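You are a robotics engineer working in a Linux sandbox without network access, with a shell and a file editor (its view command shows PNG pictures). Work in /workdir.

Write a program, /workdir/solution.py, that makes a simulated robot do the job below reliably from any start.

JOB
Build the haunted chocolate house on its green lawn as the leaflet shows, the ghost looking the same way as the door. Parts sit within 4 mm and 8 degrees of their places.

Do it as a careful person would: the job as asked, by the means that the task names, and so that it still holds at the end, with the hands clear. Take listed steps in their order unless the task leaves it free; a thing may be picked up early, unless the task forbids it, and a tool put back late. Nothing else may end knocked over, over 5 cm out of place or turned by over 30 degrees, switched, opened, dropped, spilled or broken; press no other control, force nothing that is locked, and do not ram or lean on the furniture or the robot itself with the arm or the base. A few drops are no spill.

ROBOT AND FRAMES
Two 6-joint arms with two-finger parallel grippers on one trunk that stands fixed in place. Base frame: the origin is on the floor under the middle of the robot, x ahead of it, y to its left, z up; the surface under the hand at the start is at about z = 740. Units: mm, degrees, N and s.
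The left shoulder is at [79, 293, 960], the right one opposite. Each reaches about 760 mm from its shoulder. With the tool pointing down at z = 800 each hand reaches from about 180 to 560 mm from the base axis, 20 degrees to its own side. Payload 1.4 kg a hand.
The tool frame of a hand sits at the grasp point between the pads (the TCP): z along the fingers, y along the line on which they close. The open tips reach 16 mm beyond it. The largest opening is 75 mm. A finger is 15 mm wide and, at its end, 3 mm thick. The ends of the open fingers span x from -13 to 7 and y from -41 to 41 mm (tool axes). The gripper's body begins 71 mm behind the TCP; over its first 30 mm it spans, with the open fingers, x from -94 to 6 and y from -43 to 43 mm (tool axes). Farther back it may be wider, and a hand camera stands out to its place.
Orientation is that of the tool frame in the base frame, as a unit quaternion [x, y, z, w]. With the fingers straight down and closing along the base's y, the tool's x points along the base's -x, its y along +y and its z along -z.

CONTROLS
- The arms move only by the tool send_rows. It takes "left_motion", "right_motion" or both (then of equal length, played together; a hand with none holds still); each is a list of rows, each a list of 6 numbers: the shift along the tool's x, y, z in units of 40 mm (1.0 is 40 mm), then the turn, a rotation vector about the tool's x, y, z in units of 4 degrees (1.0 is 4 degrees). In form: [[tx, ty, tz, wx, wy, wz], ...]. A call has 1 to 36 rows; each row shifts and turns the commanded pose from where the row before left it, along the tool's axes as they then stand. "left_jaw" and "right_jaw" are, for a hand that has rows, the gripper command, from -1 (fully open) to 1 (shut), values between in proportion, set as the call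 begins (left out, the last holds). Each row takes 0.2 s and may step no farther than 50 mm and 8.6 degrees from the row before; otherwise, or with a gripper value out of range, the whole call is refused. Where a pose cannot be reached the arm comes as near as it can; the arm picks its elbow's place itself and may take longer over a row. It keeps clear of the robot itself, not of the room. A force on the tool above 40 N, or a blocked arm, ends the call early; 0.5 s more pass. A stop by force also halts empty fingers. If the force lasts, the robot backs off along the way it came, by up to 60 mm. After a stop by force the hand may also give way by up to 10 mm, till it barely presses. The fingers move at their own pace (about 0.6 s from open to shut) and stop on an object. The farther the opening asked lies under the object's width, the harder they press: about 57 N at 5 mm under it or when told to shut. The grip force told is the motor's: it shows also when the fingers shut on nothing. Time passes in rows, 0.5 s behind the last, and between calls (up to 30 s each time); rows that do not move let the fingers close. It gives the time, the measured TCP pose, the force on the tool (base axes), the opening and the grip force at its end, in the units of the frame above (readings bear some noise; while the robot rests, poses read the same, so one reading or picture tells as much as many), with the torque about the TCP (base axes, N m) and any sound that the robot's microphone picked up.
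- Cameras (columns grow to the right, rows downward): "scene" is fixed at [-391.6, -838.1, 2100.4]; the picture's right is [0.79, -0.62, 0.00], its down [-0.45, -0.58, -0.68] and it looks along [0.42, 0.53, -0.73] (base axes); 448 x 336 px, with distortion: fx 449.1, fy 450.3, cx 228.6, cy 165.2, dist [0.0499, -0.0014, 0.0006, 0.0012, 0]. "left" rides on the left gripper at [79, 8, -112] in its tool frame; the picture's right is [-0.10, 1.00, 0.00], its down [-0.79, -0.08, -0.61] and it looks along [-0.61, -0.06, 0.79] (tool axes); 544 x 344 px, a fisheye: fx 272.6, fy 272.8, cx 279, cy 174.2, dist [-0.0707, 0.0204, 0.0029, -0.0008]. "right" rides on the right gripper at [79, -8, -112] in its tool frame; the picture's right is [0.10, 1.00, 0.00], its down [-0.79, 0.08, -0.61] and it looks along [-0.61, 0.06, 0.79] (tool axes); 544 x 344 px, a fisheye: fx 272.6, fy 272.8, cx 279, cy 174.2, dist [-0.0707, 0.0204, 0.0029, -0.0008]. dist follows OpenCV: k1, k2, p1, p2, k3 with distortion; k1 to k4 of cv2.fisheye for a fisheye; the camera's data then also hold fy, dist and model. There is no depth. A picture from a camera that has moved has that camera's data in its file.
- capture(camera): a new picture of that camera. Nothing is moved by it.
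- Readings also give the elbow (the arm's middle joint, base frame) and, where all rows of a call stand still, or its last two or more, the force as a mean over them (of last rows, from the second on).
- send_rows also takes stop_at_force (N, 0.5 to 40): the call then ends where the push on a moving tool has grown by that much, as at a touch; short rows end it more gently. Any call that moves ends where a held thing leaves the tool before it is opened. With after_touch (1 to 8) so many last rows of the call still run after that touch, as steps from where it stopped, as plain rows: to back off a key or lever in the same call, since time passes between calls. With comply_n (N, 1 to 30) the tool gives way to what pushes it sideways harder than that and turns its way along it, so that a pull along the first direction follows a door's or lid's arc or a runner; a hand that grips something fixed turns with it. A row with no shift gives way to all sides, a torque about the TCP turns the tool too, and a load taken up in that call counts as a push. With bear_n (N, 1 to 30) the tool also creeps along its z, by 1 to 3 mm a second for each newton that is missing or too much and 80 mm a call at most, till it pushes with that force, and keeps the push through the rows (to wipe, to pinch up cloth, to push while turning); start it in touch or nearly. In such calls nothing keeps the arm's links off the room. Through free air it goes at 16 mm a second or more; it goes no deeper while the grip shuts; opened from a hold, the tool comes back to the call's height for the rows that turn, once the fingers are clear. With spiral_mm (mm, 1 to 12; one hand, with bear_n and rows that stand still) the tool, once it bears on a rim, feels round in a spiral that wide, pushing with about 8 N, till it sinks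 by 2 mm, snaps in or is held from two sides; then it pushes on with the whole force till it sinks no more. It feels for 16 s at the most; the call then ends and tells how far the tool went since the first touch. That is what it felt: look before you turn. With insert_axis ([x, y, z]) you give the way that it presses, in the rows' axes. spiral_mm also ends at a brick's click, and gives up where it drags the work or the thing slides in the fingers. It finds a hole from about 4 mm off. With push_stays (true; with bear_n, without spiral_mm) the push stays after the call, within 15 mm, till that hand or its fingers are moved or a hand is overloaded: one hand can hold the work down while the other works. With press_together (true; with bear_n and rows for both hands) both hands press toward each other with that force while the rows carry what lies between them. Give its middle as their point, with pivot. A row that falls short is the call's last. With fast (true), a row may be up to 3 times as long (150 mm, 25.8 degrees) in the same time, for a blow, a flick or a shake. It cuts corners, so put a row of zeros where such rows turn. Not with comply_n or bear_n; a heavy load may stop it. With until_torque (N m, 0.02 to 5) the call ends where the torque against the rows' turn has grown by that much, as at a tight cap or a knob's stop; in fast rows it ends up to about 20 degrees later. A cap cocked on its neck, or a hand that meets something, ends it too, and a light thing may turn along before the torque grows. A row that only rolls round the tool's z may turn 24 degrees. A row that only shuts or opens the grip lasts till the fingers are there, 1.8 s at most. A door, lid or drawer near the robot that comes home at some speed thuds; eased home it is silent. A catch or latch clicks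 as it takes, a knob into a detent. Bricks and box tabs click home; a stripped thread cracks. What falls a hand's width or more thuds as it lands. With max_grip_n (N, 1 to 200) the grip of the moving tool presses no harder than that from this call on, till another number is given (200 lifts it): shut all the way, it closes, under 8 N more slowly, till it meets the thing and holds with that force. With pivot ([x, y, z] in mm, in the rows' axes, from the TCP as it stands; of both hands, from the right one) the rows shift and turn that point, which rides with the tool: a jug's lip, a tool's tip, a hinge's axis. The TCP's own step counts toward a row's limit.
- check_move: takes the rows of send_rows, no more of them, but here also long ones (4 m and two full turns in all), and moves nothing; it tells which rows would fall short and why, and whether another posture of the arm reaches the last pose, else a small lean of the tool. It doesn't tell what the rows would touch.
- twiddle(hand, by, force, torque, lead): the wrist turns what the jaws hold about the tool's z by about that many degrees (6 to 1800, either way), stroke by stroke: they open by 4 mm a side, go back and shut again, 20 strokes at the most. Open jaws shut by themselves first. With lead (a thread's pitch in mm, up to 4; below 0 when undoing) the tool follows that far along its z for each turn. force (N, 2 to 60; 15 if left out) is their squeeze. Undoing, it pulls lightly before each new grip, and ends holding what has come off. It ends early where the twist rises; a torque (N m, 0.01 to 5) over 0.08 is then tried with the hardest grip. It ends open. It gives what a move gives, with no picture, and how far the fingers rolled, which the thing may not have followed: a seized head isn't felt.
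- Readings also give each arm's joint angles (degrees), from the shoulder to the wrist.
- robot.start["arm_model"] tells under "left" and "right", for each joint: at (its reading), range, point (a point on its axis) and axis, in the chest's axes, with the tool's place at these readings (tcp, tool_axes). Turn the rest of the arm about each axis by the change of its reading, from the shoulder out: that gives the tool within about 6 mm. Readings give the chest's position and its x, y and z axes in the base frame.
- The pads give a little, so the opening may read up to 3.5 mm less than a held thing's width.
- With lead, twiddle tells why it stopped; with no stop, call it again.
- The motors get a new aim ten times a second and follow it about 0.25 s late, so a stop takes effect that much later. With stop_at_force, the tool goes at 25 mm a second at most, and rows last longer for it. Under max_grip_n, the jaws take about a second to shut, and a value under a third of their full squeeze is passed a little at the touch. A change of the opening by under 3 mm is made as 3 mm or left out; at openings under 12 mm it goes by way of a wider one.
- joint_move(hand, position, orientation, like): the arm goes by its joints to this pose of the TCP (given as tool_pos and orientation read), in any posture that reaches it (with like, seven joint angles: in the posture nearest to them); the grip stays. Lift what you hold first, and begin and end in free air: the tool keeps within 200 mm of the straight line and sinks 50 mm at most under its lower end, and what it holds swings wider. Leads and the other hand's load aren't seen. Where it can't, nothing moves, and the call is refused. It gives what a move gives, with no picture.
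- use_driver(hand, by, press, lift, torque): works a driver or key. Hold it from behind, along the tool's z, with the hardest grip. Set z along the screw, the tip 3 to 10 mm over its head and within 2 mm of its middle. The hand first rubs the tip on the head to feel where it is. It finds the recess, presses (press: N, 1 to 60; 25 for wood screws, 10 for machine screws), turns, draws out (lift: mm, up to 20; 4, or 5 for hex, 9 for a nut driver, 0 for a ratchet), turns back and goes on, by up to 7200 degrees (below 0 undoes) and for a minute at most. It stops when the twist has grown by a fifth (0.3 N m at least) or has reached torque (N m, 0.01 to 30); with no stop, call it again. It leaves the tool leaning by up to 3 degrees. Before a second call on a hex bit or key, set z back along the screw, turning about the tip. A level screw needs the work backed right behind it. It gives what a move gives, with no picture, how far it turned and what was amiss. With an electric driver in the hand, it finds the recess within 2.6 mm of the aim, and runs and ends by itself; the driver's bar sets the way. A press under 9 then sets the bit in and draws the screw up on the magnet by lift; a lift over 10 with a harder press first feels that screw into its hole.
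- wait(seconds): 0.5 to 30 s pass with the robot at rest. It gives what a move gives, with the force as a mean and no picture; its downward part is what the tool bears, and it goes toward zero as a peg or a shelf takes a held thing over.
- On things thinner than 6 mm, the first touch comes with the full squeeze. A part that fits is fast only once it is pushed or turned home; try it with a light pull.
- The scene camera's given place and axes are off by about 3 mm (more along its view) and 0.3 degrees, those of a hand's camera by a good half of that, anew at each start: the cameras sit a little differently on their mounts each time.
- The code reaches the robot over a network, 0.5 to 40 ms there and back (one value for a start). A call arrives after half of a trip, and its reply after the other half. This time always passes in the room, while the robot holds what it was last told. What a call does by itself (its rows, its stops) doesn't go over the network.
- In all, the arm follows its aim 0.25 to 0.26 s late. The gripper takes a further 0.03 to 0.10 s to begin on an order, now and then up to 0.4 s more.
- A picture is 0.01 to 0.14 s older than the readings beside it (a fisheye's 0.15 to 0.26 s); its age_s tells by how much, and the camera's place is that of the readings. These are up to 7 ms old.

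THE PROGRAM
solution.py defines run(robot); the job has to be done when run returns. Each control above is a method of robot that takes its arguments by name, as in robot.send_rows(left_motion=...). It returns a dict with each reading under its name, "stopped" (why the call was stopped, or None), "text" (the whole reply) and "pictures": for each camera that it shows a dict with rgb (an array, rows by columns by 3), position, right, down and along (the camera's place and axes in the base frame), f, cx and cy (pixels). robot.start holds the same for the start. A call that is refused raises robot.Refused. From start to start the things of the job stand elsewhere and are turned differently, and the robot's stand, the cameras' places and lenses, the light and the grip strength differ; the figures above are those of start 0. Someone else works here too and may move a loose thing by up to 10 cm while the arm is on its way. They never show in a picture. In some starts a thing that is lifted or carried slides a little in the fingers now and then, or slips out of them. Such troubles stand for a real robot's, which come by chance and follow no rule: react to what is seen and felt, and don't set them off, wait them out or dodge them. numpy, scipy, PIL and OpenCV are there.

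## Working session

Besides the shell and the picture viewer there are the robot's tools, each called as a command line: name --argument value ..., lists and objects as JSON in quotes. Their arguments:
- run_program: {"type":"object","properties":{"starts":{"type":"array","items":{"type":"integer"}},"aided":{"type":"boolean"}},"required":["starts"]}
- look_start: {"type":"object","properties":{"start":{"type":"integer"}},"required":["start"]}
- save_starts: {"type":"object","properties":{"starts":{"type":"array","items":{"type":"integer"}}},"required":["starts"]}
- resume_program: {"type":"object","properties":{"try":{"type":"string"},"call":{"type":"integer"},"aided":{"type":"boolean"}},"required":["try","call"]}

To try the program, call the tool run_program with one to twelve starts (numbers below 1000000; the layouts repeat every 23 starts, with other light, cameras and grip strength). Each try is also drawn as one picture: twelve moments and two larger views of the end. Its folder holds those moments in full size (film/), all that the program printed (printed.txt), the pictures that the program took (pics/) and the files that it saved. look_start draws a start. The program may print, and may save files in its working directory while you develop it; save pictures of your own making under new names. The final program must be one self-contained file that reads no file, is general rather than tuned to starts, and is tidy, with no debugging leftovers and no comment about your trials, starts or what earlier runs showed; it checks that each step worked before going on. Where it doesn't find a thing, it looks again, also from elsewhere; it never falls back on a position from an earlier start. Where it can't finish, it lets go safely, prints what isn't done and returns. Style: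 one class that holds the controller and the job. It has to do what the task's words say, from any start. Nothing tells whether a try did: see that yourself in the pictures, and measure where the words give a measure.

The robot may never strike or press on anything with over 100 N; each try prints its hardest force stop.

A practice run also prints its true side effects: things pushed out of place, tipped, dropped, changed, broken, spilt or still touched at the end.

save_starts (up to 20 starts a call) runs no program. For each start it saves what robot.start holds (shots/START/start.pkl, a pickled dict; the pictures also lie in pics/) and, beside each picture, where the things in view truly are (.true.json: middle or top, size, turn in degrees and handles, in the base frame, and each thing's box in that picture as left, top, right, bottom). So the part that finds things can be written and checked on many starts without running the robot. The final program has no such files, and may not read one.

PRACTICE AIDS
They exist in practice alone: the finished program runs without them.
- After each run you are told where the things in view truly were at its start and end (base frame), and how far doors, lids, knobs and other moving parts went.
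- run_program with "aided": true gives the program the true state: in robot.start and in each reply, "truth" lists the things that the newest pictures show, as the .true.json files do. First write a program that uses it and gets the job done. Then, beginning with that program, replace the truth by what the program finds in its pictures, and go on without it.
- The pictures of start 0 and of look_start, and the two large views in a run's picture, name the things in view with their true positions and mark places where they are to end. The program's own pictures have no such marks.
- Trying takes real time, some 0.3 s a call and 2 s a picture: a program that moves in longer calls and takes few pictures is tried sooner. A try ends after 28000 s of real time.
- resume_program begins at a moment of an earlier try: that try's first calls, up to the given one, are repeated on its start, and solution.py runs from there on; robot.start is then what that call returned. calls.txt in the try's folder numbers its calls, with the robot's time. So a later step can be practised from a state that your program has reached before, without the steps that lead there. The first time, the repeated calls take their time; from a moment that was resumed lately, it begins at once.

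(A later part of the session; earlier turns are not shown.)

```bash
cd /workdir && cat src/p3.py
```

```text
    def look(self, arm):
        """Takes a picture and follows every thing that it should show."""
        view = self.make_view(arm, self.robot.capture(camera=arm.hand)['pictures'][arm.hand])
        for thing in self.things:
            if thing is not self.leaflet and self.known(thing) and (thing.parent is None or thing is arm.held):
                self.track(view, thing)
        for thing in self.family(self.lawn)[1:]:
            if thing.shown > 25 and not self.lawn.missed:
                thing.missed = False
                if thing.support < 0.6:
                    self.track(view, thing)
        return view

    def track(self, view, thing):
        """Fits a thing where it was, or where it has slid if that meets clearly more of its outline."""
        before, family = self.remember(), self.family(thing)
        support = self.try_fit(view, thing, 0.45)
        seen = [(member.support, member.shown) for member in family]
        shown = sum(member.shown for member in family)
        if shown and support < 0.85:
            steady, enough = self.remember(), max(0.6, support + 0.15)
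            self.restore(before)
            self.loosen(thing, self.slack(thing))
            self.loosen(view.arm.tool, spread(*JOLT) * (thing is self.lawn))
            slid = self.try_fit(view, thing, enough)
            if slid >= enough:
                support = slid
            else:
                self.restore(steady)
                for member, values in zip(family, seen):
                    member.support, member.shown = values
        if support >= 0.45 or shown > 25:
            thing.missed = support < 0.45
        if thing.kind == 'ghost' and support >= 0.45:
            self.read_face(view, thing)

    def slack(self, thing):
        """How a thing may have slid or leaned: on the table, between the fingers or in its place."""
        if thing.parent is None:
            axes = np.kron(np.eye(2), thing.pose[:3, :3].T)
            return axes @ spread(6, 6, 0, 0, 0, 0 if thing.kind in ROUND else 4) @ axes.T
        if any(thing is arm.held for arm in self.arms.values()):
            axes = adjoint(np.linalg.inv(thing.pose))
            return axes @ spread(1.5, 0.3, 1.5, 0.3, 4, 0.3) @ axes.T + spread(0, 0, 4, 0, 0, 0)
        return spread(2, 5, 2, 2, 2, 2) if thing.kind == 'roof' else spread(0.3, 0.3, 1.5, 3, 1.5, 0.3)

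    # ------------------------------------------------------------ planning

    def joints_for(self, arm, tools):
        """The joint readings at which the tool truly has these poses."""
        nominal = np.linalg.inv(arm.base.pose) @ tools @ np.linalg.inv(arm.flange.pose @ arm.tool.pose)
        return arm_joints(arm.hand, nominal) - arm.offsets

    def tool_at(self, arm, joints):
        return arm.base.pose @ arm_frames(arm.hand, joints + arm.offsets)[-1] @ arm.flange.pose @ arm.tool.pose

    def obstacles(self, *without):
        """All that stands about, as models with their poses."""
        left_out = {member.number for thing in (*without, *(arm.held for arm in self.arms.values())) if thing
                    for member in self.family(thing)}
        found = [(LEAFLET_SPACE if thing is self.leaflet else thing.shape, self.place(thing))
                 for thing in self.things if self.known(thing) and thing.number not in left_out]
        if self.leaflet.pose is None:
            found.append((UNSEEN_LEAFLET, np.eye(4)))
        if self.lawn.pose is None or self.block.pose is None:
            found.append((UNSEEN_SPACE, np.eye(4)))
        return found + [(ROBOT_SLAB, np.eye(4))]

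    def bulk(self, thing, pose):
        """A thing at a pose as obstacles to the fingers; they may reach into a tray's holes."""
        return [(member.shape, pose @ between(self.place(thing), self.place(member)))
                for member in self.family(thing) if member.kind not in TRAYS]

    @staticmethod
    def load(thing, pose):
        """Points on a thing that lies in the hand at this pose."""
        return apply(pose, SKINS[thing.kind]) if thing else NO_LOAD

    def clearance(self, arm, joints, gap, obstacles, load=NO_LOAD):
        """The room left about the arm and its load in each of these postures."""
        frames = arm.base.pose @ np.array(arm_frames(arm.hand, joints + arm.offsets))
        elbow, bend, wrist = frames[2:5, :, :3, 3]
        links = np.stack([(elbow + bend) / 2, (elbow + 3 * bend) / 4, bend, wrist, wrist + 40 * frames[4, :, :3, 0]], 1)
        room = np.minimum(distances(obstacles, links), links[..., 2] - TABLE).min(1) - 42
        return np.minimum(room, hand_room(self.tool_at(arm, joints), gap, obstacles, load))

    def way_out(self, arm, tool, gap, obstacles, load=NO_LOAD, upright=False):
        """The best straight way from a pose into free air, as its cost and its shift; None if there is none."""
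        up, back = np.array([0, 0, 1.0]), -tool[:3, 2]
        aside = np.vstack([0.2 * AROUND[::3], 0.6 * AROUND])
        headings = unit(np.vstack([up, back, up + back, up + aside] if not upright else [up]))
        poses = np.tile(tool, (len(headings), len(WAY_STEPS), 1, 1))
        poses[..., :3, 3] += headings[:, None] * WAY_STEPS[:, None]
        joints = self.joints_for(arm, poses)
        reached = np.minimum.accumulate(joint_room(joints), axis=1) > 1
        if not reached.any():
            return None
        clear = np.full(reached.shape, -FAR)
        clear[reached] = self.clearance(arm, joints[reached], gap, obstacles, load)
        ways = []
        for heading, room, postures in zip(headings, clear, joints):
            safe = np.minimum.accumulate(room) > min(room[0], 3) - 0.4
            for k in np.flatnonzero(safe & (room >= FREE_AIR) & (WAY_STEPS >= 35)):
                cost = (6 / (room[1:k + 1].clip(0, 12) + 1)).sum() / 5 + 1 - heading[2] + abs(WAY_STEPS[k] - 65) / 150
                ways.append((cost, heading * WAY_STEPS[k], postures[k]))
        for cost, way, posture in sorted(ways, key=lambda way: way[0])[:25]:
            if self.in_free_air(arm, posture, gap, obstacles, load):
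                return cost, way
        return None

    def in_free_air(self, arm, posture, gap, obstacles, load):
        """Whether the shoulder can lift the hand clear of everything from here."""
        lifted = posture - np.outer([0, 2, 4, 7, 10, 14, 19], [0, 1, 0, 0, 0, 0])
        return self.clearance(arm, lifted, gap, obstacles, load).min() >= FREE_AIR - 2

    def opening(self, arm, thing, pose, grasp):
        """The opening that leaves the fingers most room about a thing at this pose, and that room."""
        joints, others = self.joints_for(arm, pose @ grasp.pose)[None], self.obstacles(thing)
        own = self.bulk(thing, pose)
        gaps = np.minimum(grasp.width + np.array([5] if thing.kind in TRAYS else [24, 16, 10, 6]), OPEN)
        rooms = [min(self.clearance(arm, joints, gap, others)[0] - 1.5, self.clearance(arm, joints, gap, own)[0] + 0.5,
                     (gap - grasp.width) / 2) + gap / 100 for gap in gaps]
        if self.clearance(arm, joints, grasp.width, others)[0] < 2.5:
            return gaps[0], 0.0
        return gaps[np.argmax(rooms)], max(rooms)

    def berth(self, arm, thing, pose, grasp):
        """How a hand comes to a thing at this pose and leaves, empty and loaded; None if it can't."""
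        tool = pose @ grasp.pose
        joint_margin = joint_room(self.joints_for(arm, tool))
        if not joint_margin > 2:
            return None
        gap, room = self.opening(arm, thing, pose, grasp)
        if room < 1.5:
            return None
        others, dragged = self.obstacles(thing), thing.kind in TRAYS
        empty = self.way_out(arm, tool, gap, others + self.bulk(thing, pose), upright=dragged)
        loaded = empty if dragged else empty and self.way_out(arm, shift(z=RISE) @ tool, grasp.width, others,
                                                              self.load(thing, np.linalg.inv(grasp.pose)))
        if not loaded:
            return None
        return Record(gap=gap, empty=empty[1], loaded=loaded[1], cost=3 / room + 8 / joint_margin + empty[0] + loaded[0])

    @staticmethod
    def grasps(thing):
        return [Record(pose=shift(x, y, z) @ turn(Z, heading) @ turn(Y, lean) @ DOWN, width=width,
                       cost=cost + (lean / 35) ** 2)
                for (x, y, z), headings, width, cost in GRASPS[thing.kind] for heading in headings for lean in LEANS]

    def plan(self, thing, path, goals, margin=3.0):
        """The best hand and grasp to take a thing along a path and on to one of the goals; None if there is none."""
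        grasps, options = self.grasps(thing), []
        poses = np.array([grasp.pose for grasp in grasps])
        for arm in self.arms.values():
            tools = np.array([*path, *goals])[:, None] @ poses
            rooms = np.minimum(*(joint_room(self.joints_for(arm, shift(z=z) @ tools)) for z in (0, 2 * RISE)))
            first, last = rooms[:len(path)].min(0), rooms[len(path):]
            for goal, k in zip(*np.nonzero(np.minimum(first, last) > margin)):
                cost = grasps[k].cost + 8 / first[k] + 8 / last[goal, k] + 0.3 * (arm is not self.busy)
                options.append((cost, arm.hand, k, goal))
        berths, plans, tried = {}, [], set()
        for cost, hand, k, goal in sorted(options):
            arm, ends = self.arms[hand], []
            if len(plans) >= 6 or len(berths) > 400 or plans and len(berths) > 80:
                break
            if (hand, k) in tried:
                continue
            for end in (goals[goal], path[0]):
                key = hand, np.round(end @ poses[k], 1).tobytes()
                if key not in berths:
                    berths[key] = self.berth(arm, thing, end, grasps[k])
                if not berths[key]:
                    break
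                ends.append(berths[key])
            else:
                tried.add((hand, k))
                postures = self.joints_for(arm, path @ poses[k])
                if self.clearance(arm, postures, grasps[k].width, self.obstacles(thing))[1:].min(initial=FAR) > 6:
                    cost = grasps[k].cost + 0.3 * (arm is not self.busy) + ends[0].cost + ends[1].cost
                    plans.append(Record(arm=arm, thing=thing, grasp=grasps[k], start=ends[1], cost=cost))
        return min(plans, key=lambda plan: plan.cost, default=None)

    def strain(self, thing, poses, costs=0.0):
        """A rough cost of holding a thing at these poses, by pose, arm and grasp; grasps that come to the same are one."""
        grasps = np.array([grasp.pose for grasp in self.grasps(thing)])
        useful = np.isfinite(costs + np.zeros(len(grasps)))
        strain = np.full((len(poses), 2, len(grasps)), HOPELESS)
        for k, arm in enumerate(self.arms.values()):
            rooms = joint_room(self.joints_for(arm, np.array(poses)[:, None] @ grasps[useful]))
            strain[:, k, useful] = 10 / (rooms - 4).clip(10 / HOPELESS)
        headings = 1 if thing.kind in ('door gable', 'ghost') else len(GRASPS[thing.kind][0][1])
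        return (strain + costs).reshape(len(poses), -1, headings, len(LEANS)).min(2).reshape(len(poses), -1)

    def grasp_costs(self, thing, pose):
        """What each grasp costs, with the room that it leaves to the hand among the parts on the lawn."""
        built = self.bulk(self.lawn, self.lawn.pose) + [(self.lawn.shape, self.lawn.pose)]
        rooms = [hand_room(pose @ grasp.pose, grasp.width + 8, built) if grasp.cost < 5 else 0 for grasp in self.grasps(thing)]
        return np.array([grasp.cost + 8 / (min(room, 12) - 2) if room > 3 else np.inf
                         for grasp, room in zip(self.grasps(thing), rooms)])

    def effort(self, lawns, blocks):
        """How hard the steps left would be for each pose of the lawn, and each of the block while the gables are taken."""
        memory, total = self.remember(), np.zeros((len(lawns), len(blocks)))
        for thing, base, spot in self.steps:
            if not self.seated(thing, base, spot):
                seat = self.seats(thing, spot)[0]
                goal = self.place(base) @ seat
                placing = self.strain(thing, lawns @ between(self.lawn.pose, goal), self.grasp_costs(thing, goal))
                racked = thing.parent is self.block
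                taking = self.strain(thing, blocks @ thing.pose if racked and 'gable' in thing.kind else [self.place(thing)])
                total += (placing[:, None] + taking.clip(max=HOPELESS if racked else HANDING_ON)).min(-1).clip(max=HOPELESS)
                thing.parent, thing.pose = base, seat
        self.restore(memory)
        return total

    def drag_path(self, tray, cost_at):
        """The poses along which to drag a tray to where the given cost and the way cost least; one pose if it stays."""
        poses = turn(Z, MOVES[..., 2]) @ shift(*-tray.pose[:3, 3]) @ tray.pose
        poses[..., :3, 3] = tray.pose[:3, 3] + MOVES * [1, 1, 0]
        here = tuple(np.argwhere(~MOVES.any(-1))[0])
        cells = poses.reshape(-1, 4, 4)
        room = table_room(self.obstacles(tray), apply(cells, rim(tray.shape))).min(-1).reshape(poses.shape[:3])
        free = room > min(9, room[here] - 1)
        free[free] = self.strain(tray, poses[free], [np.inf if grasp.cost > 1.2 else 0 for grasp in self.grasps(tray)]).min(1) < 8
        free[here] = True
        regions, _ = ndimage.label(free, np.ones((3, 3, 3)))
        ends = (regions == regions[here]) & ~(MOVES % (40, 40, 20) if tray is self.lawn else 0 * MOVES).any(-1)
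        costs, crowding = np.full(room.shape, np.inf), 1 / room.clip(3, 30) - 1 / 30
        costs[ends] = cost_at(poses[ends]) + 20 * crowding[ends]
        costs[here] -= DRAG_COST
        ahead = costs
        for _ in range(40):
            onward = ndimage.grey_erosion(ahead, structure=-MOVE_COST, mode='constant', cval=np.inf) + 3 * crowding
            ahead = np.where(free, np.minimum(costs, onward), np.inf)
        path, ahead = [here], np.pad(ahead, 1, constant_values=np.inf)
        while costs[path[-1]] > ahead[tuple(np.add(path[-1], 1))]:
            onward = ahead[tuple(slice(k, k + 3) for k in path[-1])] + np.where(MOVE_COST > 0, MOVE_COST, np.inf)
            path.append(tuple(np.add(path[-1], np.unravel_index(onward.argmin(), onward.shape)) - 1))
        return poses[tuple(np.transpose(path))]

    def route(self, arm, start, goal):
        """Postures from one in free air to another, over an arch as high as the things between them need."""
        obstacles, load = self.obstacles(), self.load(arm.held, arm.held and arm.held.pose)
        share = np.linspace(0, 1, 41)[:, None]
        weights = np.hstack([(1 - share) ** 3, 3 * share * (1 - share) ** 2, 3 * share ** 2 * (1 - share), share ** 3])
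        best = -np.inf, None
        for first, second in ((0, 0), (10, 10), (22, 10), (10, 22), (22, 22), (36, 22), (22, 36), (36, 36), (55, 55)):
            path = weights @ [start, start - [0, first, 0, 0, 0, 0], goal - [0, second, 0, 0, 0, 0], goal]
            if joint_room(path[1:-1]).min() >= min(0, *joint_room(path[[0, -1]])):
                room = self.clearance(arm, path, arm.gap, obstacles, load)
                spots = self.tool_at(arm, path)[:, :3, 3]
                needed = np.minimum(*(min(room[end], FREE_AIR) - 3 + 0.12 * length(spots - spots[end]) for end in (0, -1)))
                spare = (room - needed.clip(max=25)).min()
                if spare >= 0:
                    return path
                best = max(best, (spare, path), key=lambda entry: entry[0])
        if best[0] < -7:
            raise RuntimeError('there is no clear way')
        return best[1]

    # ------------------------------------------------------------ moving

    def play(self, arm, postures, gap=None, pressing=False, **options):
        """Sends one row for each posture, and takes the readings. Returns how far the tool trails, in its own axes."""
        poses = [arm.command, *arm_frames(arm.hand, np.array(postures))[-1]]
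        rows = [(as_step(between(*pair)) / ROW).tolist() for pair in zip(poses, poses[1:])]
        if not np.isfinite(rows).all():
            raise RuntimeError('a pose is out of reach')
        if gap is not None:
            options[arm.hand + '_jaw'] = float(np.clip(1 - 2 * gap / OPEN, -1, 1))
        for first in range(0, len(rows), 36):
            self.reply = self.robot.send_rows(**{arm.hand + '_motion': rows[first:first + 36]}, **options)
            arm.command, arm.gap = poses[min(first + 36, len(rows))], self.reply[arm.hand + '_finger_gap']
            tool = self.read_tool(arm.hand)
            self.follow(arm, arm_joints(arm.hand, tool))
            lag = as_step(between(arm.command, tool))
            if self.reply['stopped'] or length(lag[:3]) > 25:
                arm.command = tool
                raise RuntimeError('the arm was stopped')
        if not pressing:
            arm.command = arm.command @ as_pose(0.3 * lag.clip(-JOLT, JOLT))
        return lag

    def posture(self, arm):
        return arm_joints(arm.hand, arm.command)

    @staticmethod
    def paced(arm, path, speed=1.0):
        """Postures a row apart along a path, gentle at both ends. At speed 1 a row is 40 mm or 8 degrees."""
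        if not np.isfinite(path).all():
            raise RuntimeError('a pose is out of reach')
        poses = arm_frames(arm.hand, path)[-1]
        steps = np.array([as_step(between(*pair)) for pair in zip(poses, poses[1:])])
        sizes = length(steps[:, :3]) / 40, length(steps[:, 3:]) / 8, np.abs(np.diff(path, axis=0)).max(1) / 9
        run = np.r_[0, np.cumsum(np.max(sizes, 0) + 1e-6)]
        for count in itertools.count(1):
            pace = np.minimum(np.minimum(np.arange(count), np.arange(count)[::-1]) + 1, 3) / 3
            if pace.sum() * speed >= run[-1]:
                return list(np.transpose([np.interp(np.cumsum(pace) / pace.sum() * run[-1], run, column)
                                          for column in path.T]))

    def straight(self, arm, start, end, speed):
        """Postures a row apart on the straight line between two poses of the tool."""
        step = as_step(between(start, end))
        poses = np.array([start @ as_pose(share * step) for share in np.linspace(0, 1, 12)])
        return self.paced(arm, self.joints_for(arm, poses), speed)

    def slide(self, arm, tool, speed=0.5, **options):
        postures = self.straight(arm, self.tool_at(arm, self.posture(arm)), tool, speed)
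        return self.play(arm, postures + postures[-1:], **options)

    def lead(self, arm, aim, tolerance, spot=np.eye(4)):
        """Leads a spot on the held thing, or else the tool, by sight to where aim() wants it."""
        frame = arm.held or arm.tool
        for _ in range(5):
            goal = aim()
            miss = between(goal, self.place(frame) @ spot)[:3, 3]
            if (np.abs(miss) < tolerance).all():
                return
            if length(miss) < 6:
                arm.command = self.read_tool(arm.hand)
            self.slide(arm, goal @ between(self.place(frame) @ spot, self.place(arm.tool)), 0.4)
            self.look_holding(arm) if arm.held else self.look(arm)

    def relax(self, arm):
        """Takes the command back to where the tool is, so that it presses on nothing."""
        self.play(arm, self.paced(arm, np.array([self.posture(arm), arm.joints]), 0.4), pressing=True)

    def leave(self, arm):
        """Takes the hand, with what it holds, into free air."""
        load, start = self.load(arm.held, arm.held and arm.held.pose), self.posture(arm)
        obstacles, tool = self.obstacles(), self.tool_at(arm, start)
        if self.in_free_air(arm, start, arm.gap, obstacles, load):
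            return
        raised = shift(z=RISE * (self.clearance(arm, start[None], arm.gap, obstacles, load)[0] < 1)) @ tool
        way = self.way_out(arm, raised, arm.gap, obstacles, load)
        end = shift(*(way[1] if way else unit([0, 0, 1] - tool[:3, 2]) * 30)) @ raised
        self.play(arm, self.straight(arm, tool, raised, 0.25) + self.straight(arm, raised, end, 0.5))

    def travel(self, arm, joints, gap=None):
        """Brings an arm to a posture in free air, with the other arm out of its way."""
        if self.busy is not arm:
            idle, self.busy = self.arms[OTHER[arm.hand]], arm
            self.park(idle)
        self.leave(arm)
        postures = self.paced(arm, self.route(arm, self.posture(arm), joints))
        self.play(arm, postures + postures[-1:] * 2, gap)

    def park(self, arm):
        self.leave(arm)
        self.play(arm, self.paced(arm, self.route(arm, self.posture(arm), PARKED)))
```

```bash
cd /workdir && cat src/p4.py
```

```text
    # ------------------------------------------------------------ looking about

    def look_at(self, spot, distance, heading=None, lean=0.0):
        """Takes a picture of a spot, if possible looking towards this heading. Returns None if no hand gets there."""
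        options = []
        yaws, leans = (grid.ravel() for grid in np.meshgrid(np.arange(0, 360, 15.0), np.arange(-30, 46, 7.5)))
        for arm in self.arms.values():
            sight = apply(arm.mount, distance * unit(np.array([0, -0.27, 1])))[0]
            joints = self.joints_for(arm, shift(*spot) @ turn(Z, yaws) @ turn(Y, -leans) @ DOWN @ shift(*-sight))
            room = joint_room(joints)
            costs = 10 / room.clip(1) + np.abs(leans - lean) / 20 + length(joints - arm.joints) / 200
            if heading is not None:
                costs += np.abs((yaws - heading + 180) % 360 - 180) / 30
            options += [(costs[k] + 0.6 * (arm is not self.busy) + 9 * bool(arm.held), arm, joints[k])
                        for k in np.flatnonzero(room > 4)]
        obstacles = self.obstacles()
        for _, arm, joints in sorted(options, key=lambda option: option[0]):
            if self.clearance(arm, joints[None], OPEN, obstacles, self.load(arm.held, arm.held and arm.held.pose))[0] > 26:
                self.travel(arm, joints, None if arm.held else OPEN)
                return self.look(arm)
        return None

    def survey(self):
        """Looks over the whole table, from other sides too while a thing is missing."""
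        views = [self.make_view(arm, self.reply['pictures'][arm.hand]) for arm in self.arms.values()]
        for view in views:
            self.calibrate(view)
        wanted = [self.lawn, self.block, *(thing for thing in self.things if thing.kind in LOOSE)]
        for swing in (0, 50, -50):
            for x, y, heading in SURVEY:
                views.append(self.look_at((x, y, TABLE), 350, heading + swing, 15 * (x > 500)))
            views = [view for view in views if view]
            for thing in wanted:
                if thing.pose is None:
                    self.seek(thing, views)
            if all(thing.pose is not None for thing in wanted):
                break
        memory = self.remember()
        self.seek(self.leaflet, views)
        pose = self.leaflet.pose
        self.restore(memory)
        self.leaflet.pose = pose

    def find(self, thing, views=()):
        """Finds a thing that is not where it was: first near its last place, then all over the table."""
        views = list(views)
        spots = [] if thing.pose is None else [(*self.place(thing)[:2, 3], heading) for heading in (None, 60, -60)]
        if views and self.seek(thing, views):
            return
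        thing.parent = thing.pose = None
        for x, y, heading in spots + [(x, y, heading + swing) for swing in (25, -25) for x, y, heading in SURVEY]:
            view = self.look_at((x, y, TABLE), 330, heading)
            if view:
                views = views[-2:] + [view]
                if self.seek(thing, views):
                    return
        raise RuntimeError(f'the {thing.kind} is not to be seen')

    def find_face(self, ghost):
        """Looks at the ghost from several sides till its face has shown well."""
        for swing in (0, 0, 120, -120, 60, -60, 180):
            if ghost.face.max() > 1.5:
                return
            pose = self.place(ghost)
            front = pose @ turn(Z, FACINGS[ghost.face.argmax()] if ghost.face.max() > 0.2 else swing)
            self.look_at(pose[:3, 3] + [0, 0, 35], 190, np.degrees(np.arctan2(front[1, 1], front[0, 1])), 22)
            if ghost.missed:
                raise RuntimeError('the ghost is not where it was')

    # ------------------------------------------------------------ handling

    def root(self, thing):
        return thing if thing.parent is None else self.root(thing.parent)

    def nudged(self, thing):
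        """Allows for a small shift of whatever a thing stands in."""
        if thing is not None:
            self.loosen(self.root(thing), spread(1, 1, 0, 0, 0, 0.5))

    def take(self, plan):
        """Goes to a thing step by step, making sure that it is still there, and grips it."""
        arm, thing, grasp, way = plan.arm, plan.thing, plan.grasp, plan.start.empty
        root, planned = self.root(thing), self.place(thing) @ grasp.pose

        def aim(share):
            tool = self.place(thing) @ grasp.pose
            change = as_step(between(planned, tool))
            if root.missed or length(change[:3]) > 16 or length(change[3:]) > 8:
                raise RuntimeError(f'the {root.kind} is not where it was')
            return shift(*(share * way)) @ tool

        self.travel(arm, self.joints_for(arm, aim(1)), plan.start.gap)
        self.look(arm)
        above = apply(self.place(thing), thing.shape.corners)[:, 2].max() + 23 - planned[2, 3]
        room = (plan.start.gap - grasp.width) / 2
        self.lead(arm, lambda: aim(min(above / way[2], 0.8)), (4, room / 4, 4))
        lag = self.slide(arm, aim(0), 0.3, pressing=True)
        if length(lag[:3]) > 5:
            self.loosen(root, self.slack(root))
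            raise RuntimeError(f'the fingers met the {thing.kind}')
        self.look(arm)
        if length(between(aim(0), self.place(arm.tool))[:3, 3]) > 6:
            raise RuntimeError(f'the fingers are not at the {thing.kind}')
        self.play(arm, [self.posture(arm)], 0.0, pressing=True, max_grip_n=DRAG_GRIP if thing.kind in TRAYS else GRIP)
        self.nudged(thing.parent)
        if not -4.5 < arm.gap - grasp.width < 3:
            self.play(arm, [self.posture(arm)], plan.start.gap, pressing=True)
            self.loosen(root, self.slack(root))
            raise RuntimeError(f'the fingers missed the {thing.kind}')
        self.hand_over(thing, arm.tool)
        arm.held, arm.grasp = thing, grasp
        loose = np.array([1, 0, 1, 0, 1, thing.kind in ROUND])
        thing.pose = as_pose(as_step(thing.pose @ grasp.pose) * loose) @ np.linalg.inv(grasp.pose)
        axes = adjoint(np.linalg.inv(thing.pose))
        self.renew(thing, axes * loose @ np.linalg.inv(axes), axes @ spread(0.6, 0.4, 0.6, 0.6, 0.7, 0.6) @ axes.T)

    def check_hold(self, arm):
        """Makes sure that the thing is still between the fingers."""
        thing = arm.held
        if arm.gap < arm.grasp.width - 5.5:
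            self.hand_over(thing, None)
            arm.held, thing.missed = None, True
            raise RuntimeError(f'the {thing.kind} slipped out')

    def look_holding(self, arm):
        self.check_hold(arm)
        self.loosen(arm.held, self.slack(arm.held) / 400)
        return self.look(arm)

    def carry(self, arm, base, seats):
        """Brings the held thing over the best of its seats on a base (None: the table). Returns that seat."""
        thing = arm.held
        self.leave(arm)
        self.check_hold(arm)
        grasp = Record(pose=np.linalg.inv(thing.pose), width=arm.grasp.width)
        berths = [(self.berth(arm, thing, self.place(base) @ seat, grasp), seat) for seat in seats]
        berth, seat = min((pair for pair in berths if pair[0]), key=lambda pair: pair[0].cost, default=(None, None))
        if not berth:
            return None
        self.travel(arm, self.joints_for(arm, shift(*berth.loaded) @ shift(z=RISE) @ self.place(base) @ seat @ grasp.pose))
        self.look_holding(arm)
        return seat

    def site(self, base, seat):
        """The pose of a seat in the room, as long as its base shows where it should."""
        if base and self.root(base).missed:
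            raise RuntimeError('the lawn is not where it was')
        return self.place(base) @ seat

    def insert(self, arm, base, seat):
        """Dips one end of the tab or peg into its hole, leads it to the hole's side, rights it and lets it down."""
        thing = arm.held
        half, depth = FOOT[thing.kind]
        lean = np.degrees(np.arcsin(min(DIP / (2 * half), 0.2)))

        def ends(end, steps):
            """Poses of the foot's low end for steps: along and across the hole, height over its rim, lean."""
            return np.array([self.site(base, seat) @ end @ shift(along, across, depth + height) @ turn(Y, tilt)
                             for along, across, height, tilt in steps])

        def postures(end, steps):
            return self.joints_for(arm, ends(end, steps) @ np.linalg.inv(thing.pose @ end))

        def ease(end):
            joints = postures(end, [(-2, 0, 3, lean), (2, 0, -4, lean)])
            if not joint_room(joints).min() > 0:
                return -FAR
            return min(self.clearance(arm, joints, arm.gap, self.obstacles()).min(), 10) + min(joint_room(joints).min(), 10)

        def press(steps):
            """Returns where the low end is then seen, from its place at the rim."""
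            self.play(arm, postures(end, steps + steps[-1:]), pressing=True)
            self.loosen(arm.tool, spread(*JOLT / 2))
            self.nudged(base)
            self.look_holding(arm)
            return between(self.site(base, seat) @ end, self.place(thing) @ end)[:3, 3] - [0, 0, depth]

        closing = np.degrees(np.arctan2(-thing.pose[1, 0], thing.pose[1, 1])) if thing.kind in ROUND else 0
        end, aside = max((turn(Z, closing + extra) @ shift(half) for extra in (0, 180)), key=ease), 0.0
        for _ in range(5):
            self.lead(arm, lambda: ends(end, [(-2.5, aside, 4, lean)])[0], (1.5, 0.8, 1.8), end)
            _, across, height = press([(-2.5, aside + wag, height, lean) for wag, height in DIP_STEPS])
            if height < -2:
                press([(along, aside, -4, lean) for along in (-1, 0.5, 2, 3)]
                      + [(3, aside, -4, tilt) for tilt in np.linspace(lean, 0, 5)[1:]]
                      + [(2, aside, -6, 0), (1, aside, -8, 0), (0, aside, -depth, 0), (0, aside, -depth - 2, 0)])
                if between(self.site(base, seat), self.place(thing))[2, 3] < 3:
                    return
            else:
                aside = np.clip(aside - 0.5 * across, -1.5, 1.5)
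            self.relax(arm)
            self.slide(arm, shift(z=8) @ self.place(arm.tool), 0.2)
            self.look_holding(arm)
        raise RuntimeError(f'the {thing.kind} did not go in')

    def set_down(self, arm, base, seat):
        """Lowers the held thing onto the table or, the roof, onto the gables."""
        for height, tolerance in ((RISE, 4), (4, 0.8 if base else 4)):
            self.lead(arm, lambda: shift(z=height) @ self.site(base, seat), (max(tolerance, 1.5), tolerance, 2.5))
        self.slide(arm, shift(z=-1.5) @ self.site(base, seat) @ np.linalg.inv(arm.held.pose), 0.1, pressing=True)

    def let_go(self, arm, base=None, seat=None):
        thing = arm.held
        gap, _ = self.opening(arm, thing, self.place(thing), Record(pose=np.linalg.inv(thing.pose), width=arm.grasp.width))
        self.relax(arm)
        self.play(arm, [self.posture(arm)], gap, pressing=True)
        self.hand_over(thing, base)
        arm.held = None
        if thing.kind in FOOT and base:
            turned = as_step(between(seat, thing.pose))[5] * (thing.kind in ROUND)
            self.reset(thing, base, seat @ turn(Z, turned), spread(0.4, 0.4, 0.4, 2, 0.7, 0.5))
        elif base:
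            self.loosen(thing, spread(1, 1, 1.5, 1, 1, 1))
        else:
            heading = np.degrees(np.arctan2(thing.pose[1, 0], thing.pose[0, 0]))
            self.suppose(thing, shift(*thing.pose[:2, 3], TABLE) @ turn(Z, heading), np.eye(4), 3.0)
        self.leave(arm)
        self.play(arm, [self.posture(arm)])
        self.look(arm)

    # ------------------------------------------------------------ the job

    @staticmethod
    def alike(thing, pose):
        """All poses in which a thing looks as it does in this one."""
        step = {'door gable': 360, 'ghost': 360}.get(thing.kind, 15 if thing.kind in ROUND else 180)
        return pose @ turn(Z, np.arange(0, 360, step))

    def seats(self, thing, spot):
        """All poses on its base in which a thing stands right."""
        facing = FACINGS[thing.face.argmax()] if thing.kind == 'ghost' else 0
        return self.alike(thing, shift(*spot[:3]) @ turn(Z, spot[3] - facing))

    def seated(self, thing, base, spot):
        if thing.parent is not base:
            return False
        for seat in self.seats(thing, spot):
            miss = between(seat, thing.pose)
            turned = as_step(miss)[3:] * [1, 1, thing.kind not in ROUND or thing.kind == 'ghost']
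            if length(apply(miss, thing.shape.middle) - thing.shape.middle)[0] < 3 and length(turned) < 5:
                return True
        return False

    def stands(self, thing):
        """Poses on the table with free room for a thing and the fingers."""
        headings = range(0, {'ghost': 360, 'door gable': 360}.get(thing.kind, 1 if thing.kind in ROUND else 180), 30)
        poses = np.array([shift(x, y, TABLE) @ turn(Z, heading)
                          for x in range(240, 601, 40) for y in range(-400, 481, 40) for heading in headings])
        points = np.vstack([rim(thing.shape) * share for share in (1, 0.7, 0.35)])
        return poses[table_room(self.obstacles(thing), apply(poses, points)).min(1) > 30]

    def hand_on(self, thing, goals):
        """Sets a thing down on the table where a hand can take it on to one of its goals."""
        stands, costs = self.stands(thing), [grasp.cost for grasp in self.grasps(thing)]
        resting = self.strain(thing, stands)
        ranks = sum((resting + self.strain(thing, [pose], extra)).min(1)
                    for pose, extra in ((self.place(thing), costs), (goals[0], self.grasp_costs(thing, goals[0]))))
        for stand in stands[np.argsort(ranks)[:12]]:
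            plan = self.plan(thing, [stand], goals, 6) and self.plan(thing, [self.place(thing)], self.alike(thing, stand))
            if plan:
                self.take(plan)
                return self.put(plan.arm, None, self.alike(thing, stand))
        raise RuntimeError(f'no hand can bring the {thing.kind} to its place')

    def put(self, arm, base, seats):
        """Puts the held thing on one of these seats; on the table if the hand can't bring it there."""
        seat = self.carry(arm, base, seats)
        if seat is None:
            base, stands = None, self.stands(arm.held)
            rooms = joint_room(self.joints_for(arm, stands @ np.linalg.inv(arm.held.pose)))
            seat = self.carry(arm, None, stands[np.argsort(-rooms)[:20]])
        if seat is None:
            raise RuntimeError(f'there is no place for the {arm.held.kind}')
        (self.insert if base and arm.held.kind in FOOT else self.set_down)(arm, base, seat)
        self.let_go(arm, base, seat)

    def drag(self, tray, path):
        """Slides a tray along as much of a path as one hand can, by the web between two holes. Returns whether it did."""
        for count in sorted({int(np.ceil(share * len(path))) for share in (1, 0.8, 0.6, 0.45, 0.3)} - {1}, reverse=True):
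            plan = self.plan(tray, path[:count - 1], path[count - 1:count], 5)
            if plan:
                arm = plan.arm
                self.take(plan)
                tools = path[:count] @ np.linalg.inv(tray.pose)
                tools[:, 2, 3] = self.place(arm.tool)[2, 3]
                postures = np.vstack([self.posture(arm), self.joints_for(arm, tools[1:])])
                try:
                    self.play(arm, self.paced(arm, postures, 0.3), pressing=True)
                finally:
                    self.let_go(arm)
                return True
        return False

    def shift_lawn(self):
        """Drags the lawn if the steps left are much easier elsewhere. Returns whether it did."""
        blocks = np.array([shift(-pull) @ self.block.pose for pull in (0, 50, 100)])

        def cost_at(lawns):
            apart = [distances([(self.block.shape, block)], apply(lawns, rim(self.lawn.shape) + [0, 0, 9])).min(1) for block in blocks]
            return (self.effort(lawns, blocks) + [0, DRAG_COST, DRAG_COST + 0.5] + HOPELESS * (np.transpose(apart) < [0, 12, 12])).min(1)

        return self.drag(self.lawn, self.drag_path(self.lawn, cost_at))

    def draw_block_near(self):
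        """Drags the block to where the gables are within reach. Returns whether it did."""
        if self.block_home is None:
            self.block_home = self.block.pose
        return self.drag(self.block, self.drag_path(self.block, lambda blocks: self.effort([self.lawn.pose], blocks)[0]))

    def put_block_back(self):
        """Drags the block back if it stands far from where it stood. Returns whether it did."""
        def away(poses):
            return length(apply(poses, rim(self.block.shape)) - apply(self.block_home, rim(self.block.shape))).mean(-1)

        return (self.block_home is not None and away(self.block.pose) > 30
                and self.drag(self.block, self.drag_path(self.block, lambda blocks: away(blocks) / 4)))

    def advance(self, thing, base, spot):
        """Does the next move that brings a thing nearer to its place."""
        arm = next((arm for arm in self.arms.values() if arm.held is thing), None)
        for root in (self.lawn, self.block if arm is None and thing.parent is self.block else self.lawn, thing):
            if root.parent is None and (root.pose is None or root.missed):
                self.find(root)
        if arm is None:
            if len(self.family(self.lawn)) == 1 and self.shift_lawn():
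                return
            if 'gable' not in thing.kind and self.put_block_back():
                return
            if thing.kind == 'ghost':
                self.find_face(thing)
            goals = self.place(base) @ self.seats(thing, spot)
            plan = self.plan(thing, [self.place(thing)], goals)
            if not plan:
                if thing.parent is not self.block:
                    return self.hand_on(thing, goals)
                if self.draw_block_near() or self.shift_lawn():
                    return
                raise RuntimeError(f'no hand can bring the {thing.kind} to its place')
            self.take(plan)
            arm = plan.arm
        self.put(arm, base, self.seats(thing, spot))

    def steps_left(self):
        return [step for step in self.steps if not self.seated(*step)]

    def build(self):
        self.survey()
        while self.steps_left():
            thing, base, spot = self.steps_left()[0]
            thing.attempts += 1
            if thing.attempts > ATTEMPTS:
                print('Not done:', ', '.join(part.kind for part, _, _ in self.steps_left()))
                break
            try:
                self.advance(thing, base, spot)
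            except RuntimeError as trouble:
                print(trouble)
        for arm in self.arms.values():
            self.park(arm)


def run(robot):
    Builder(robot).build()
```

```bash
cd /workdir && cat src/dev.py; cat lg.sh res.sh ed.py; cat pt.py; cat ptall.sh
```

```text
# ================================================================ development add-on
import pickle, time, traceback, os
np.set_printoptions(precision=1, suppress=True, linewidth=200)


class Proxy:
    def __init__(s, robot, n=0):
        s.r, s.start, s.Refused, s.n, s.log, s.truth = robot, robot.start, robot.Refused, n, [], None

    def __getattr__(s, name):
        def call(**k):
            reply = getattr(s.r, name)(**k)
            s.n += 1
            s.truth = reply.get('truth', s.truth)
            s.log.append((s.n, name, k, {a: b for a, b in reply.items() if a != 'pictures'}))
            return reply
        return call


def draw(view, scale=2):
    im = cv2.resize((255 * (view.rgb[:, :, ::-1] / 255.) ** .75).astype(np.uint8), None, fx=scale, fy=scale, interpolation=cv2.INTER_CUBIC)
    for line, m, q, left in getattr(view, 'fits', []):
        for u, n, mm, qq, l in zip(line.pixels, line.normals, m, q, left):
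            p = ((u + (mm - l) * n + .5) * scale - .5)
            c = (0, 255, 0) if qq > .12 and abs(l) < 1 else (0, 255, 255) if qq > .12 else (0, 0, 255)
            cv2.circle(im, (int(round(p[0] * 4)), int(round(p[1] * 4))), 4, c, -1, cv2.LINE_AA, 2)
    return im


class Dev(Builder):
    def say(s, *a):
        print('[%d %.1f]' % (s.robot.n, s.reply['t']), *a, flush=True)

    def checkpoint(s, tag):
        state = {k: v for k, v in vars(s).items() if k not in ('robot', 'reply')}
        state['reply'] = {k: v for k, v in s.reply.items() if k != 'pictures'}
        shapes = [t.shape for t in s.things]
        for t in s.things: t.shape = None
        pickle.dump(state, open('ck%03d_%s.pkl' % (s.robot.n, tag), 'wb'))
        for t, shape in zip(s.things, shapes): t.shape = shape

    def resume(s, path):
        vars(s).update(pickle.load(open(path, 'rb')))
        for t in s.things: t.shape = MODELS[t.kind]
        s.robot.n = int(os.path.basename(path)[2:5])

    def survey(s):
        if not s.robot.n:
            super().survey()
            s.checkpoint('survey')

    def play(s, arm, postures, gap=None, pressing=False, **options):
        try:
            lag = super().play(arm, postures, gap, pressing, **options)
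        except RuntimeError:
            s.say('STOP', s.reply.get('text', '')[:400])
            raise
        h = arm.hand
        s.say('  play', h[0], len(postures), 'gap %.1f' % arm.gap, 'lag', s.read_tool(h)[:3, :3] @ lag[:3], lag[3:], 'F', s.reply[h + '_contact_force'],
              [l for l in s.reply['text'].split('\n') if 'sound' in l.lower() or 'short' in l.lower() or 'heard' in l.lower()] or '')
        return lag

    def look(s, arm):
        s.checkpoint('look')
        t = time.time()
        view = super().look(arm)
        cv2.imwrite('ov%03d.jpg' % s.robot.n, draw(view))
        s.say('  look', arm.hand[0], ' '.join('%s%s:%.0f/%d' % ('!' * bool(th.missed), th.kind[:4], 100 * th.support, th.shown) for th in s.things if th.shown), '%.1fs' % (time.time() - t))
        if arm.held:
            th = arm.held
            pose, rates = s.relative(arm.camera, th)
            s.say('    in hand', as_step(th.pose @ arm.grasp.pose), 'sd', np.sqrt(np.diag(rates @ s.covariance @ rates.T)))
            if getattr(s, 'aim', None):
                s.say('    to seat', as_step(between(s.place(s.aim[0]) @ s.aim[1], s.place(th))))
        return view

    def seek(s, thing, views):
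        t = time.time()
        found = super().seek(thing, views)
        s.say('seek', thing.kind, '%.2f' % thing.trust, found and as_step(thing.pose), '%.1fs' % (time.time() - t))
        return found

    def take(s, plan):
        g = plan.grasp.pose
        s.aim = None
        s.say('TAKE', plan.thing.kind, plan.arm.hand, 'lean %.0f' % (np.degrees(np.arccos(-g[2, 2])) * np.sign(g[2, 0])), g[:3, 3], 'w', plan.grasp.width, 'gap', plan.start.gap, 'cost %.1f' % plan.cost)
        return super().take(plan)

    def advance(s, thing, base, spot):
        if len(s.steps) - len(s.steps_left()) >= getattr(s, 'until', 99): raise SystemError('enough')
        s.checkpoint('advance')
        super().advance(thing, base, spot)
        if thing.parent is base:
            seat = min(s.seats(thing, spot), key=lambda seat: length(as_step(between(seat, thing.pose))[3:]))
            s.say('PLACED', thing.kind, as_step(between(seat, thing.pose)), s.seated(thing, base, spot))
            s.tell_truth(thing)

    def tell_truth(s, thing):
        T = s.robot.truth or []
        for lawn in [t for t in T if 'lawn' in t['name']]:
            pose = shift(*lawn['centre'][:2], TABLE) @ turn(Z, lawn['yaw'])
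            for t in T:
                if thing.kind in t['name']:
                    p = apply(np.linalg.inv(pose), np.array(t['centre'], float))[0]
                    if abs(p[0]) < 150 and abs(p[1]) < 110:
                        s.say('   truth', t['name'], p, '%.1f' % ((t['yaw'] - lawn['yaw'] + 180) % 360 - 180), t['foot_top_z'])

    def drag(s, tray, path):
        if len(path) > 1:
            s.checkpoint('drag')
            s.say('DRAG', tray.kind, as_step(path[0])[[0, 1, 5]], '->', as_step(path[-1])[[0, 1, 5]], len(path))
        done = super().drag(tray, path)
        if len(path) > 1: s.say('DRAGGED', done, as_step(tray.pose), tray.missed)
        return done

    def calibrate(s, view):
        super().calibrate(view)
        s.say('camera', view.arm.hand, (view.arm.camera.pose @ np.linalg.inv(view.arm.mount))[:3, 3], '%.2f' % s.tips.support)

    def insert(s, arm, base, seat):
        s.aim = base, seat
        s.checkpoint('insert')
        s.say('INSERT', arm.held.kind)
        return super().insert(arm, base, seat)

    def set_down(s, arm, base, seat):
        s.aim = base, seat
        s.checkpoint('setdown')
        s.say('SET DOWN', arm.held.kind)
        return super().set_down(arm, base, seat)


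def main(b):
    b.build()


def run(robot):
    proxy = Proxy(robot)
    if len(robot.start.get('pictures') or {}) < 2:
        proxy.start = pickle.load(open('/workdir/shots/19/start.pkl', 'rb'))
    b = Dev(proxy)
    b.reply = robot.start
    t = time.time()
    try:
        main(b)
    except SystemError:
        pass
    except Exception:
        print(traceback.format_exc())
    print('real %.0f s, cpu %.0f s' % (time.time() - t, time.process_time()))
    pickle.dump(b.robot.log, open('calls.pkl', 'wb'))
#!/bin/bash
# condensed log
for r in "$@"; do echo "== $r"; awk '/play . (2[89]|3[0-9]) / && ins {print; next} /INSERT|SET DOWN/{ins=1} /PLACED/{ins=0} /to seat/{if(ins)print; next} /  play |  look |in hand|seek|INSERT|SET DOWN|   truth/{next} {print}' runs/$r/printed.txt | uniq | cut -c1-150; done
#!/bin/bash
# ./res.sh RUN CKNAME [python statement run after resuming]
cd /workdir; ls runs/$1/$2* | head -3
f=$(ls /workdir/runs/$1/$2* | head -1)
printf 'def main(b):\n    b.resume("%s")\n    %s\n    b.build()\n' "$f" "${3:-pass}" > /tmp/xres.py
./build.sh dev /tmp/xres.py && python3 -c "import ast;ast.parse(open('solution.py').read())"
class F:
    def __init__(s,name): s.f=f'/workdir/src/{name}.py' if '.' not in name else name;s.p=open(s.f).read()
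    def sub(s,a,b):
        assert s.p.count(a)==1,(a,s.p.count(a));s.p=s.p.replace(a,b);open(s.f,'w').write(s.p);return s
    def cut(s,a,b,new):
        i=s.p.index(a);j=s.p.index(b,i);s.p=s.p[:i]+new+s.p[j:];open(s.f,'w').write(s.p);return s
# planning-only test with a kinematic fake robot and true poses
import pickle,sys,time
for f in ('p1','p2','p3','p4'):
    src=(src if f!='p1' else '')+open(f'src/{f}.py').read()
open('/tmp/sol_pt.py','w').write(src); exec(compile(src,'/tmp/sol_pt.py','exec'))
from truth import truth
np.set_printoptions(precision=1,suppress=True,linewidth=200)
NAMES={'chocolate lawn':'lawn','slotted block':'block','purple roof':'roof','round tower':'tower','purple spire':'spire','chocolate ghost':'ghost','chocolate pumpkin':'pumpkin','leaflet':'leaflet'}
def tpose(t): return shift(t['centre'][0],t['centre'][1],t['foot_top_z'][0])@turn(Z,t['yaw'])
class Fake:
    Refused=ValueError
    def __init__(s,st):
        s.start=pickle.load(open(f'shots/{st}/start.pkl','rb'));s.d=dict(s.start);s.t=0;s.calls=0;s.d['stopped']=None;s.d['text']=''
        s.T={}
        for h in SIDE:
            s.T[h]=shift(*s.d[h+'_tool_pos']);s.T[h][:3,:3]=Rotation.from_quat(s.d[h+'_orientation']).as_matrix()
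    def send_rows(s,**k):
        s.calls+=1
        for h in SIDE:
            if h+'_motion' not in k: continue
            for r in k[h+'_motion']:
                r=np.array(r)*ROW
                assert length(r[:3])<50 and length(r[3:])<8.6,r
                s.T[h]=s.T[h]@as_pose(r);s.t+=.2
                q=arm_joints(h,s.T[h])
                if not joint_room(q)>-2: print('   BAD',h,q)
            s.t+=.5
            s.d[h+'_tool_pos']=s.T[h][:3,3];s.d[h+'_orientation']=Rotation.from_matrix(s.T[h][:3,:3]).as_quat()
            if h+'_jaw' in k: s.d[h+'_finger_gap']=s.width-.5 if k[h+'_jaw']>.99 else (1-k[h+'_jaw'])*37.5
        return dict(s.d)
class B(Builder):
    pics=0
    def look(s,arm):
        s.pics+=1
        return 1
    def make_view(s,*a): return 1
    def calibrate(s,*a): pass
    def seek(s,th,views):
        T=[t for t in s.T if NAMES.get(t['name'])==th.kind]
        if T: s.reset(th,None,tpose(T[0]),spread(1,1,1,1,1,1))
        elif th.kind=='block': s.reset(th,None,shift(505,455,740)@turn(Z,-100),spread(1,1,1,1,1,1))
        elif th.kind=='leaflet': s.reset(th,None,shift(*s.lawn.pose[:3,3]+[285,-35,0])@turn(Z,-92),spread(1,1,1,1,1,1))
        th.face[90]=5
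        return True
    def suppose(s,th,*a):
        f=th.face;super().suppose(th,*a);th.face=f
    def take(s,plan):
        s.robot.width=plan.grasp.width;g=plan.grasp.pose
        lean=np.degrees(np.arccos(-g[2,2]))*np.sign(g[2,0])
        s.o.append('%s:%s%+.0f%s/%.0f c%.1f'%(plan.thing.kind[:4],plan.arm.hand[0],lean,'E' if plan.grasp.width==72 else '',plan.start.gap-plan.grasp.width,plan.cost))
        super().take(plan)
    def drag(s,tray,path):
        if len(path)>1:
            d=(path[-1]-path[0])[:2,3];s.o.append('DRAG %s%s'%(tray.kind,np.r_[d,as_step(between(path[0],path[-1]))[5]].round()))
        done=super().drag(tray,path)
        if len(path)>1 and not done: s.o.append('FAILED')
        return done
if __name__=='__main__':
  for st in map(int,sys.argv[1:]):
    r=Fake(st);b=B(r);b.T=truth(st);b.o=[];t0=time.time()
    import os
    if os.environ.get('NOISE'):
        rng=np.random.default_rng(st+int(os.environ['NOISE']))
        for a in b.arms.values(): a.offsets=rng.normal(0,2,6);a.base.pose=as_pose(rng.normal(0,1,6)*[7,5,5,.3,.3,.3])
    b.build()
    print(st,'sim %.0f s, %d calls, %d pics, cpu %.0f'%(r.t,r.calls,b.pics,time.time()-t0),' '.join(o for o in b.o if not (o[4]==':' and float(o.split('c')[-1])<5.2 and o[:4] not in ('tomb','roof'))),'takes',sum(o[4]==':' for o in b.o),flush=True)
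#!/bin/bash
export OMP_NUM_THREADS=1 OPENBLAS_NUM_THREADS=1
mkdir -p /tmp/pt; echo $@ | tr ' ' '\n' | xargs -P 2 -I{} sh -c 'timeout 250 python3 pt.py {} > /tmp/pt/{}.txt 2>&1 || echo {} TIMEOUT/ERR >> /tmp/pt/{}.txt'
for s in $@; do uniq -c /tmp/pt/$s.txt | tail -12 | cut -c6-; done
```

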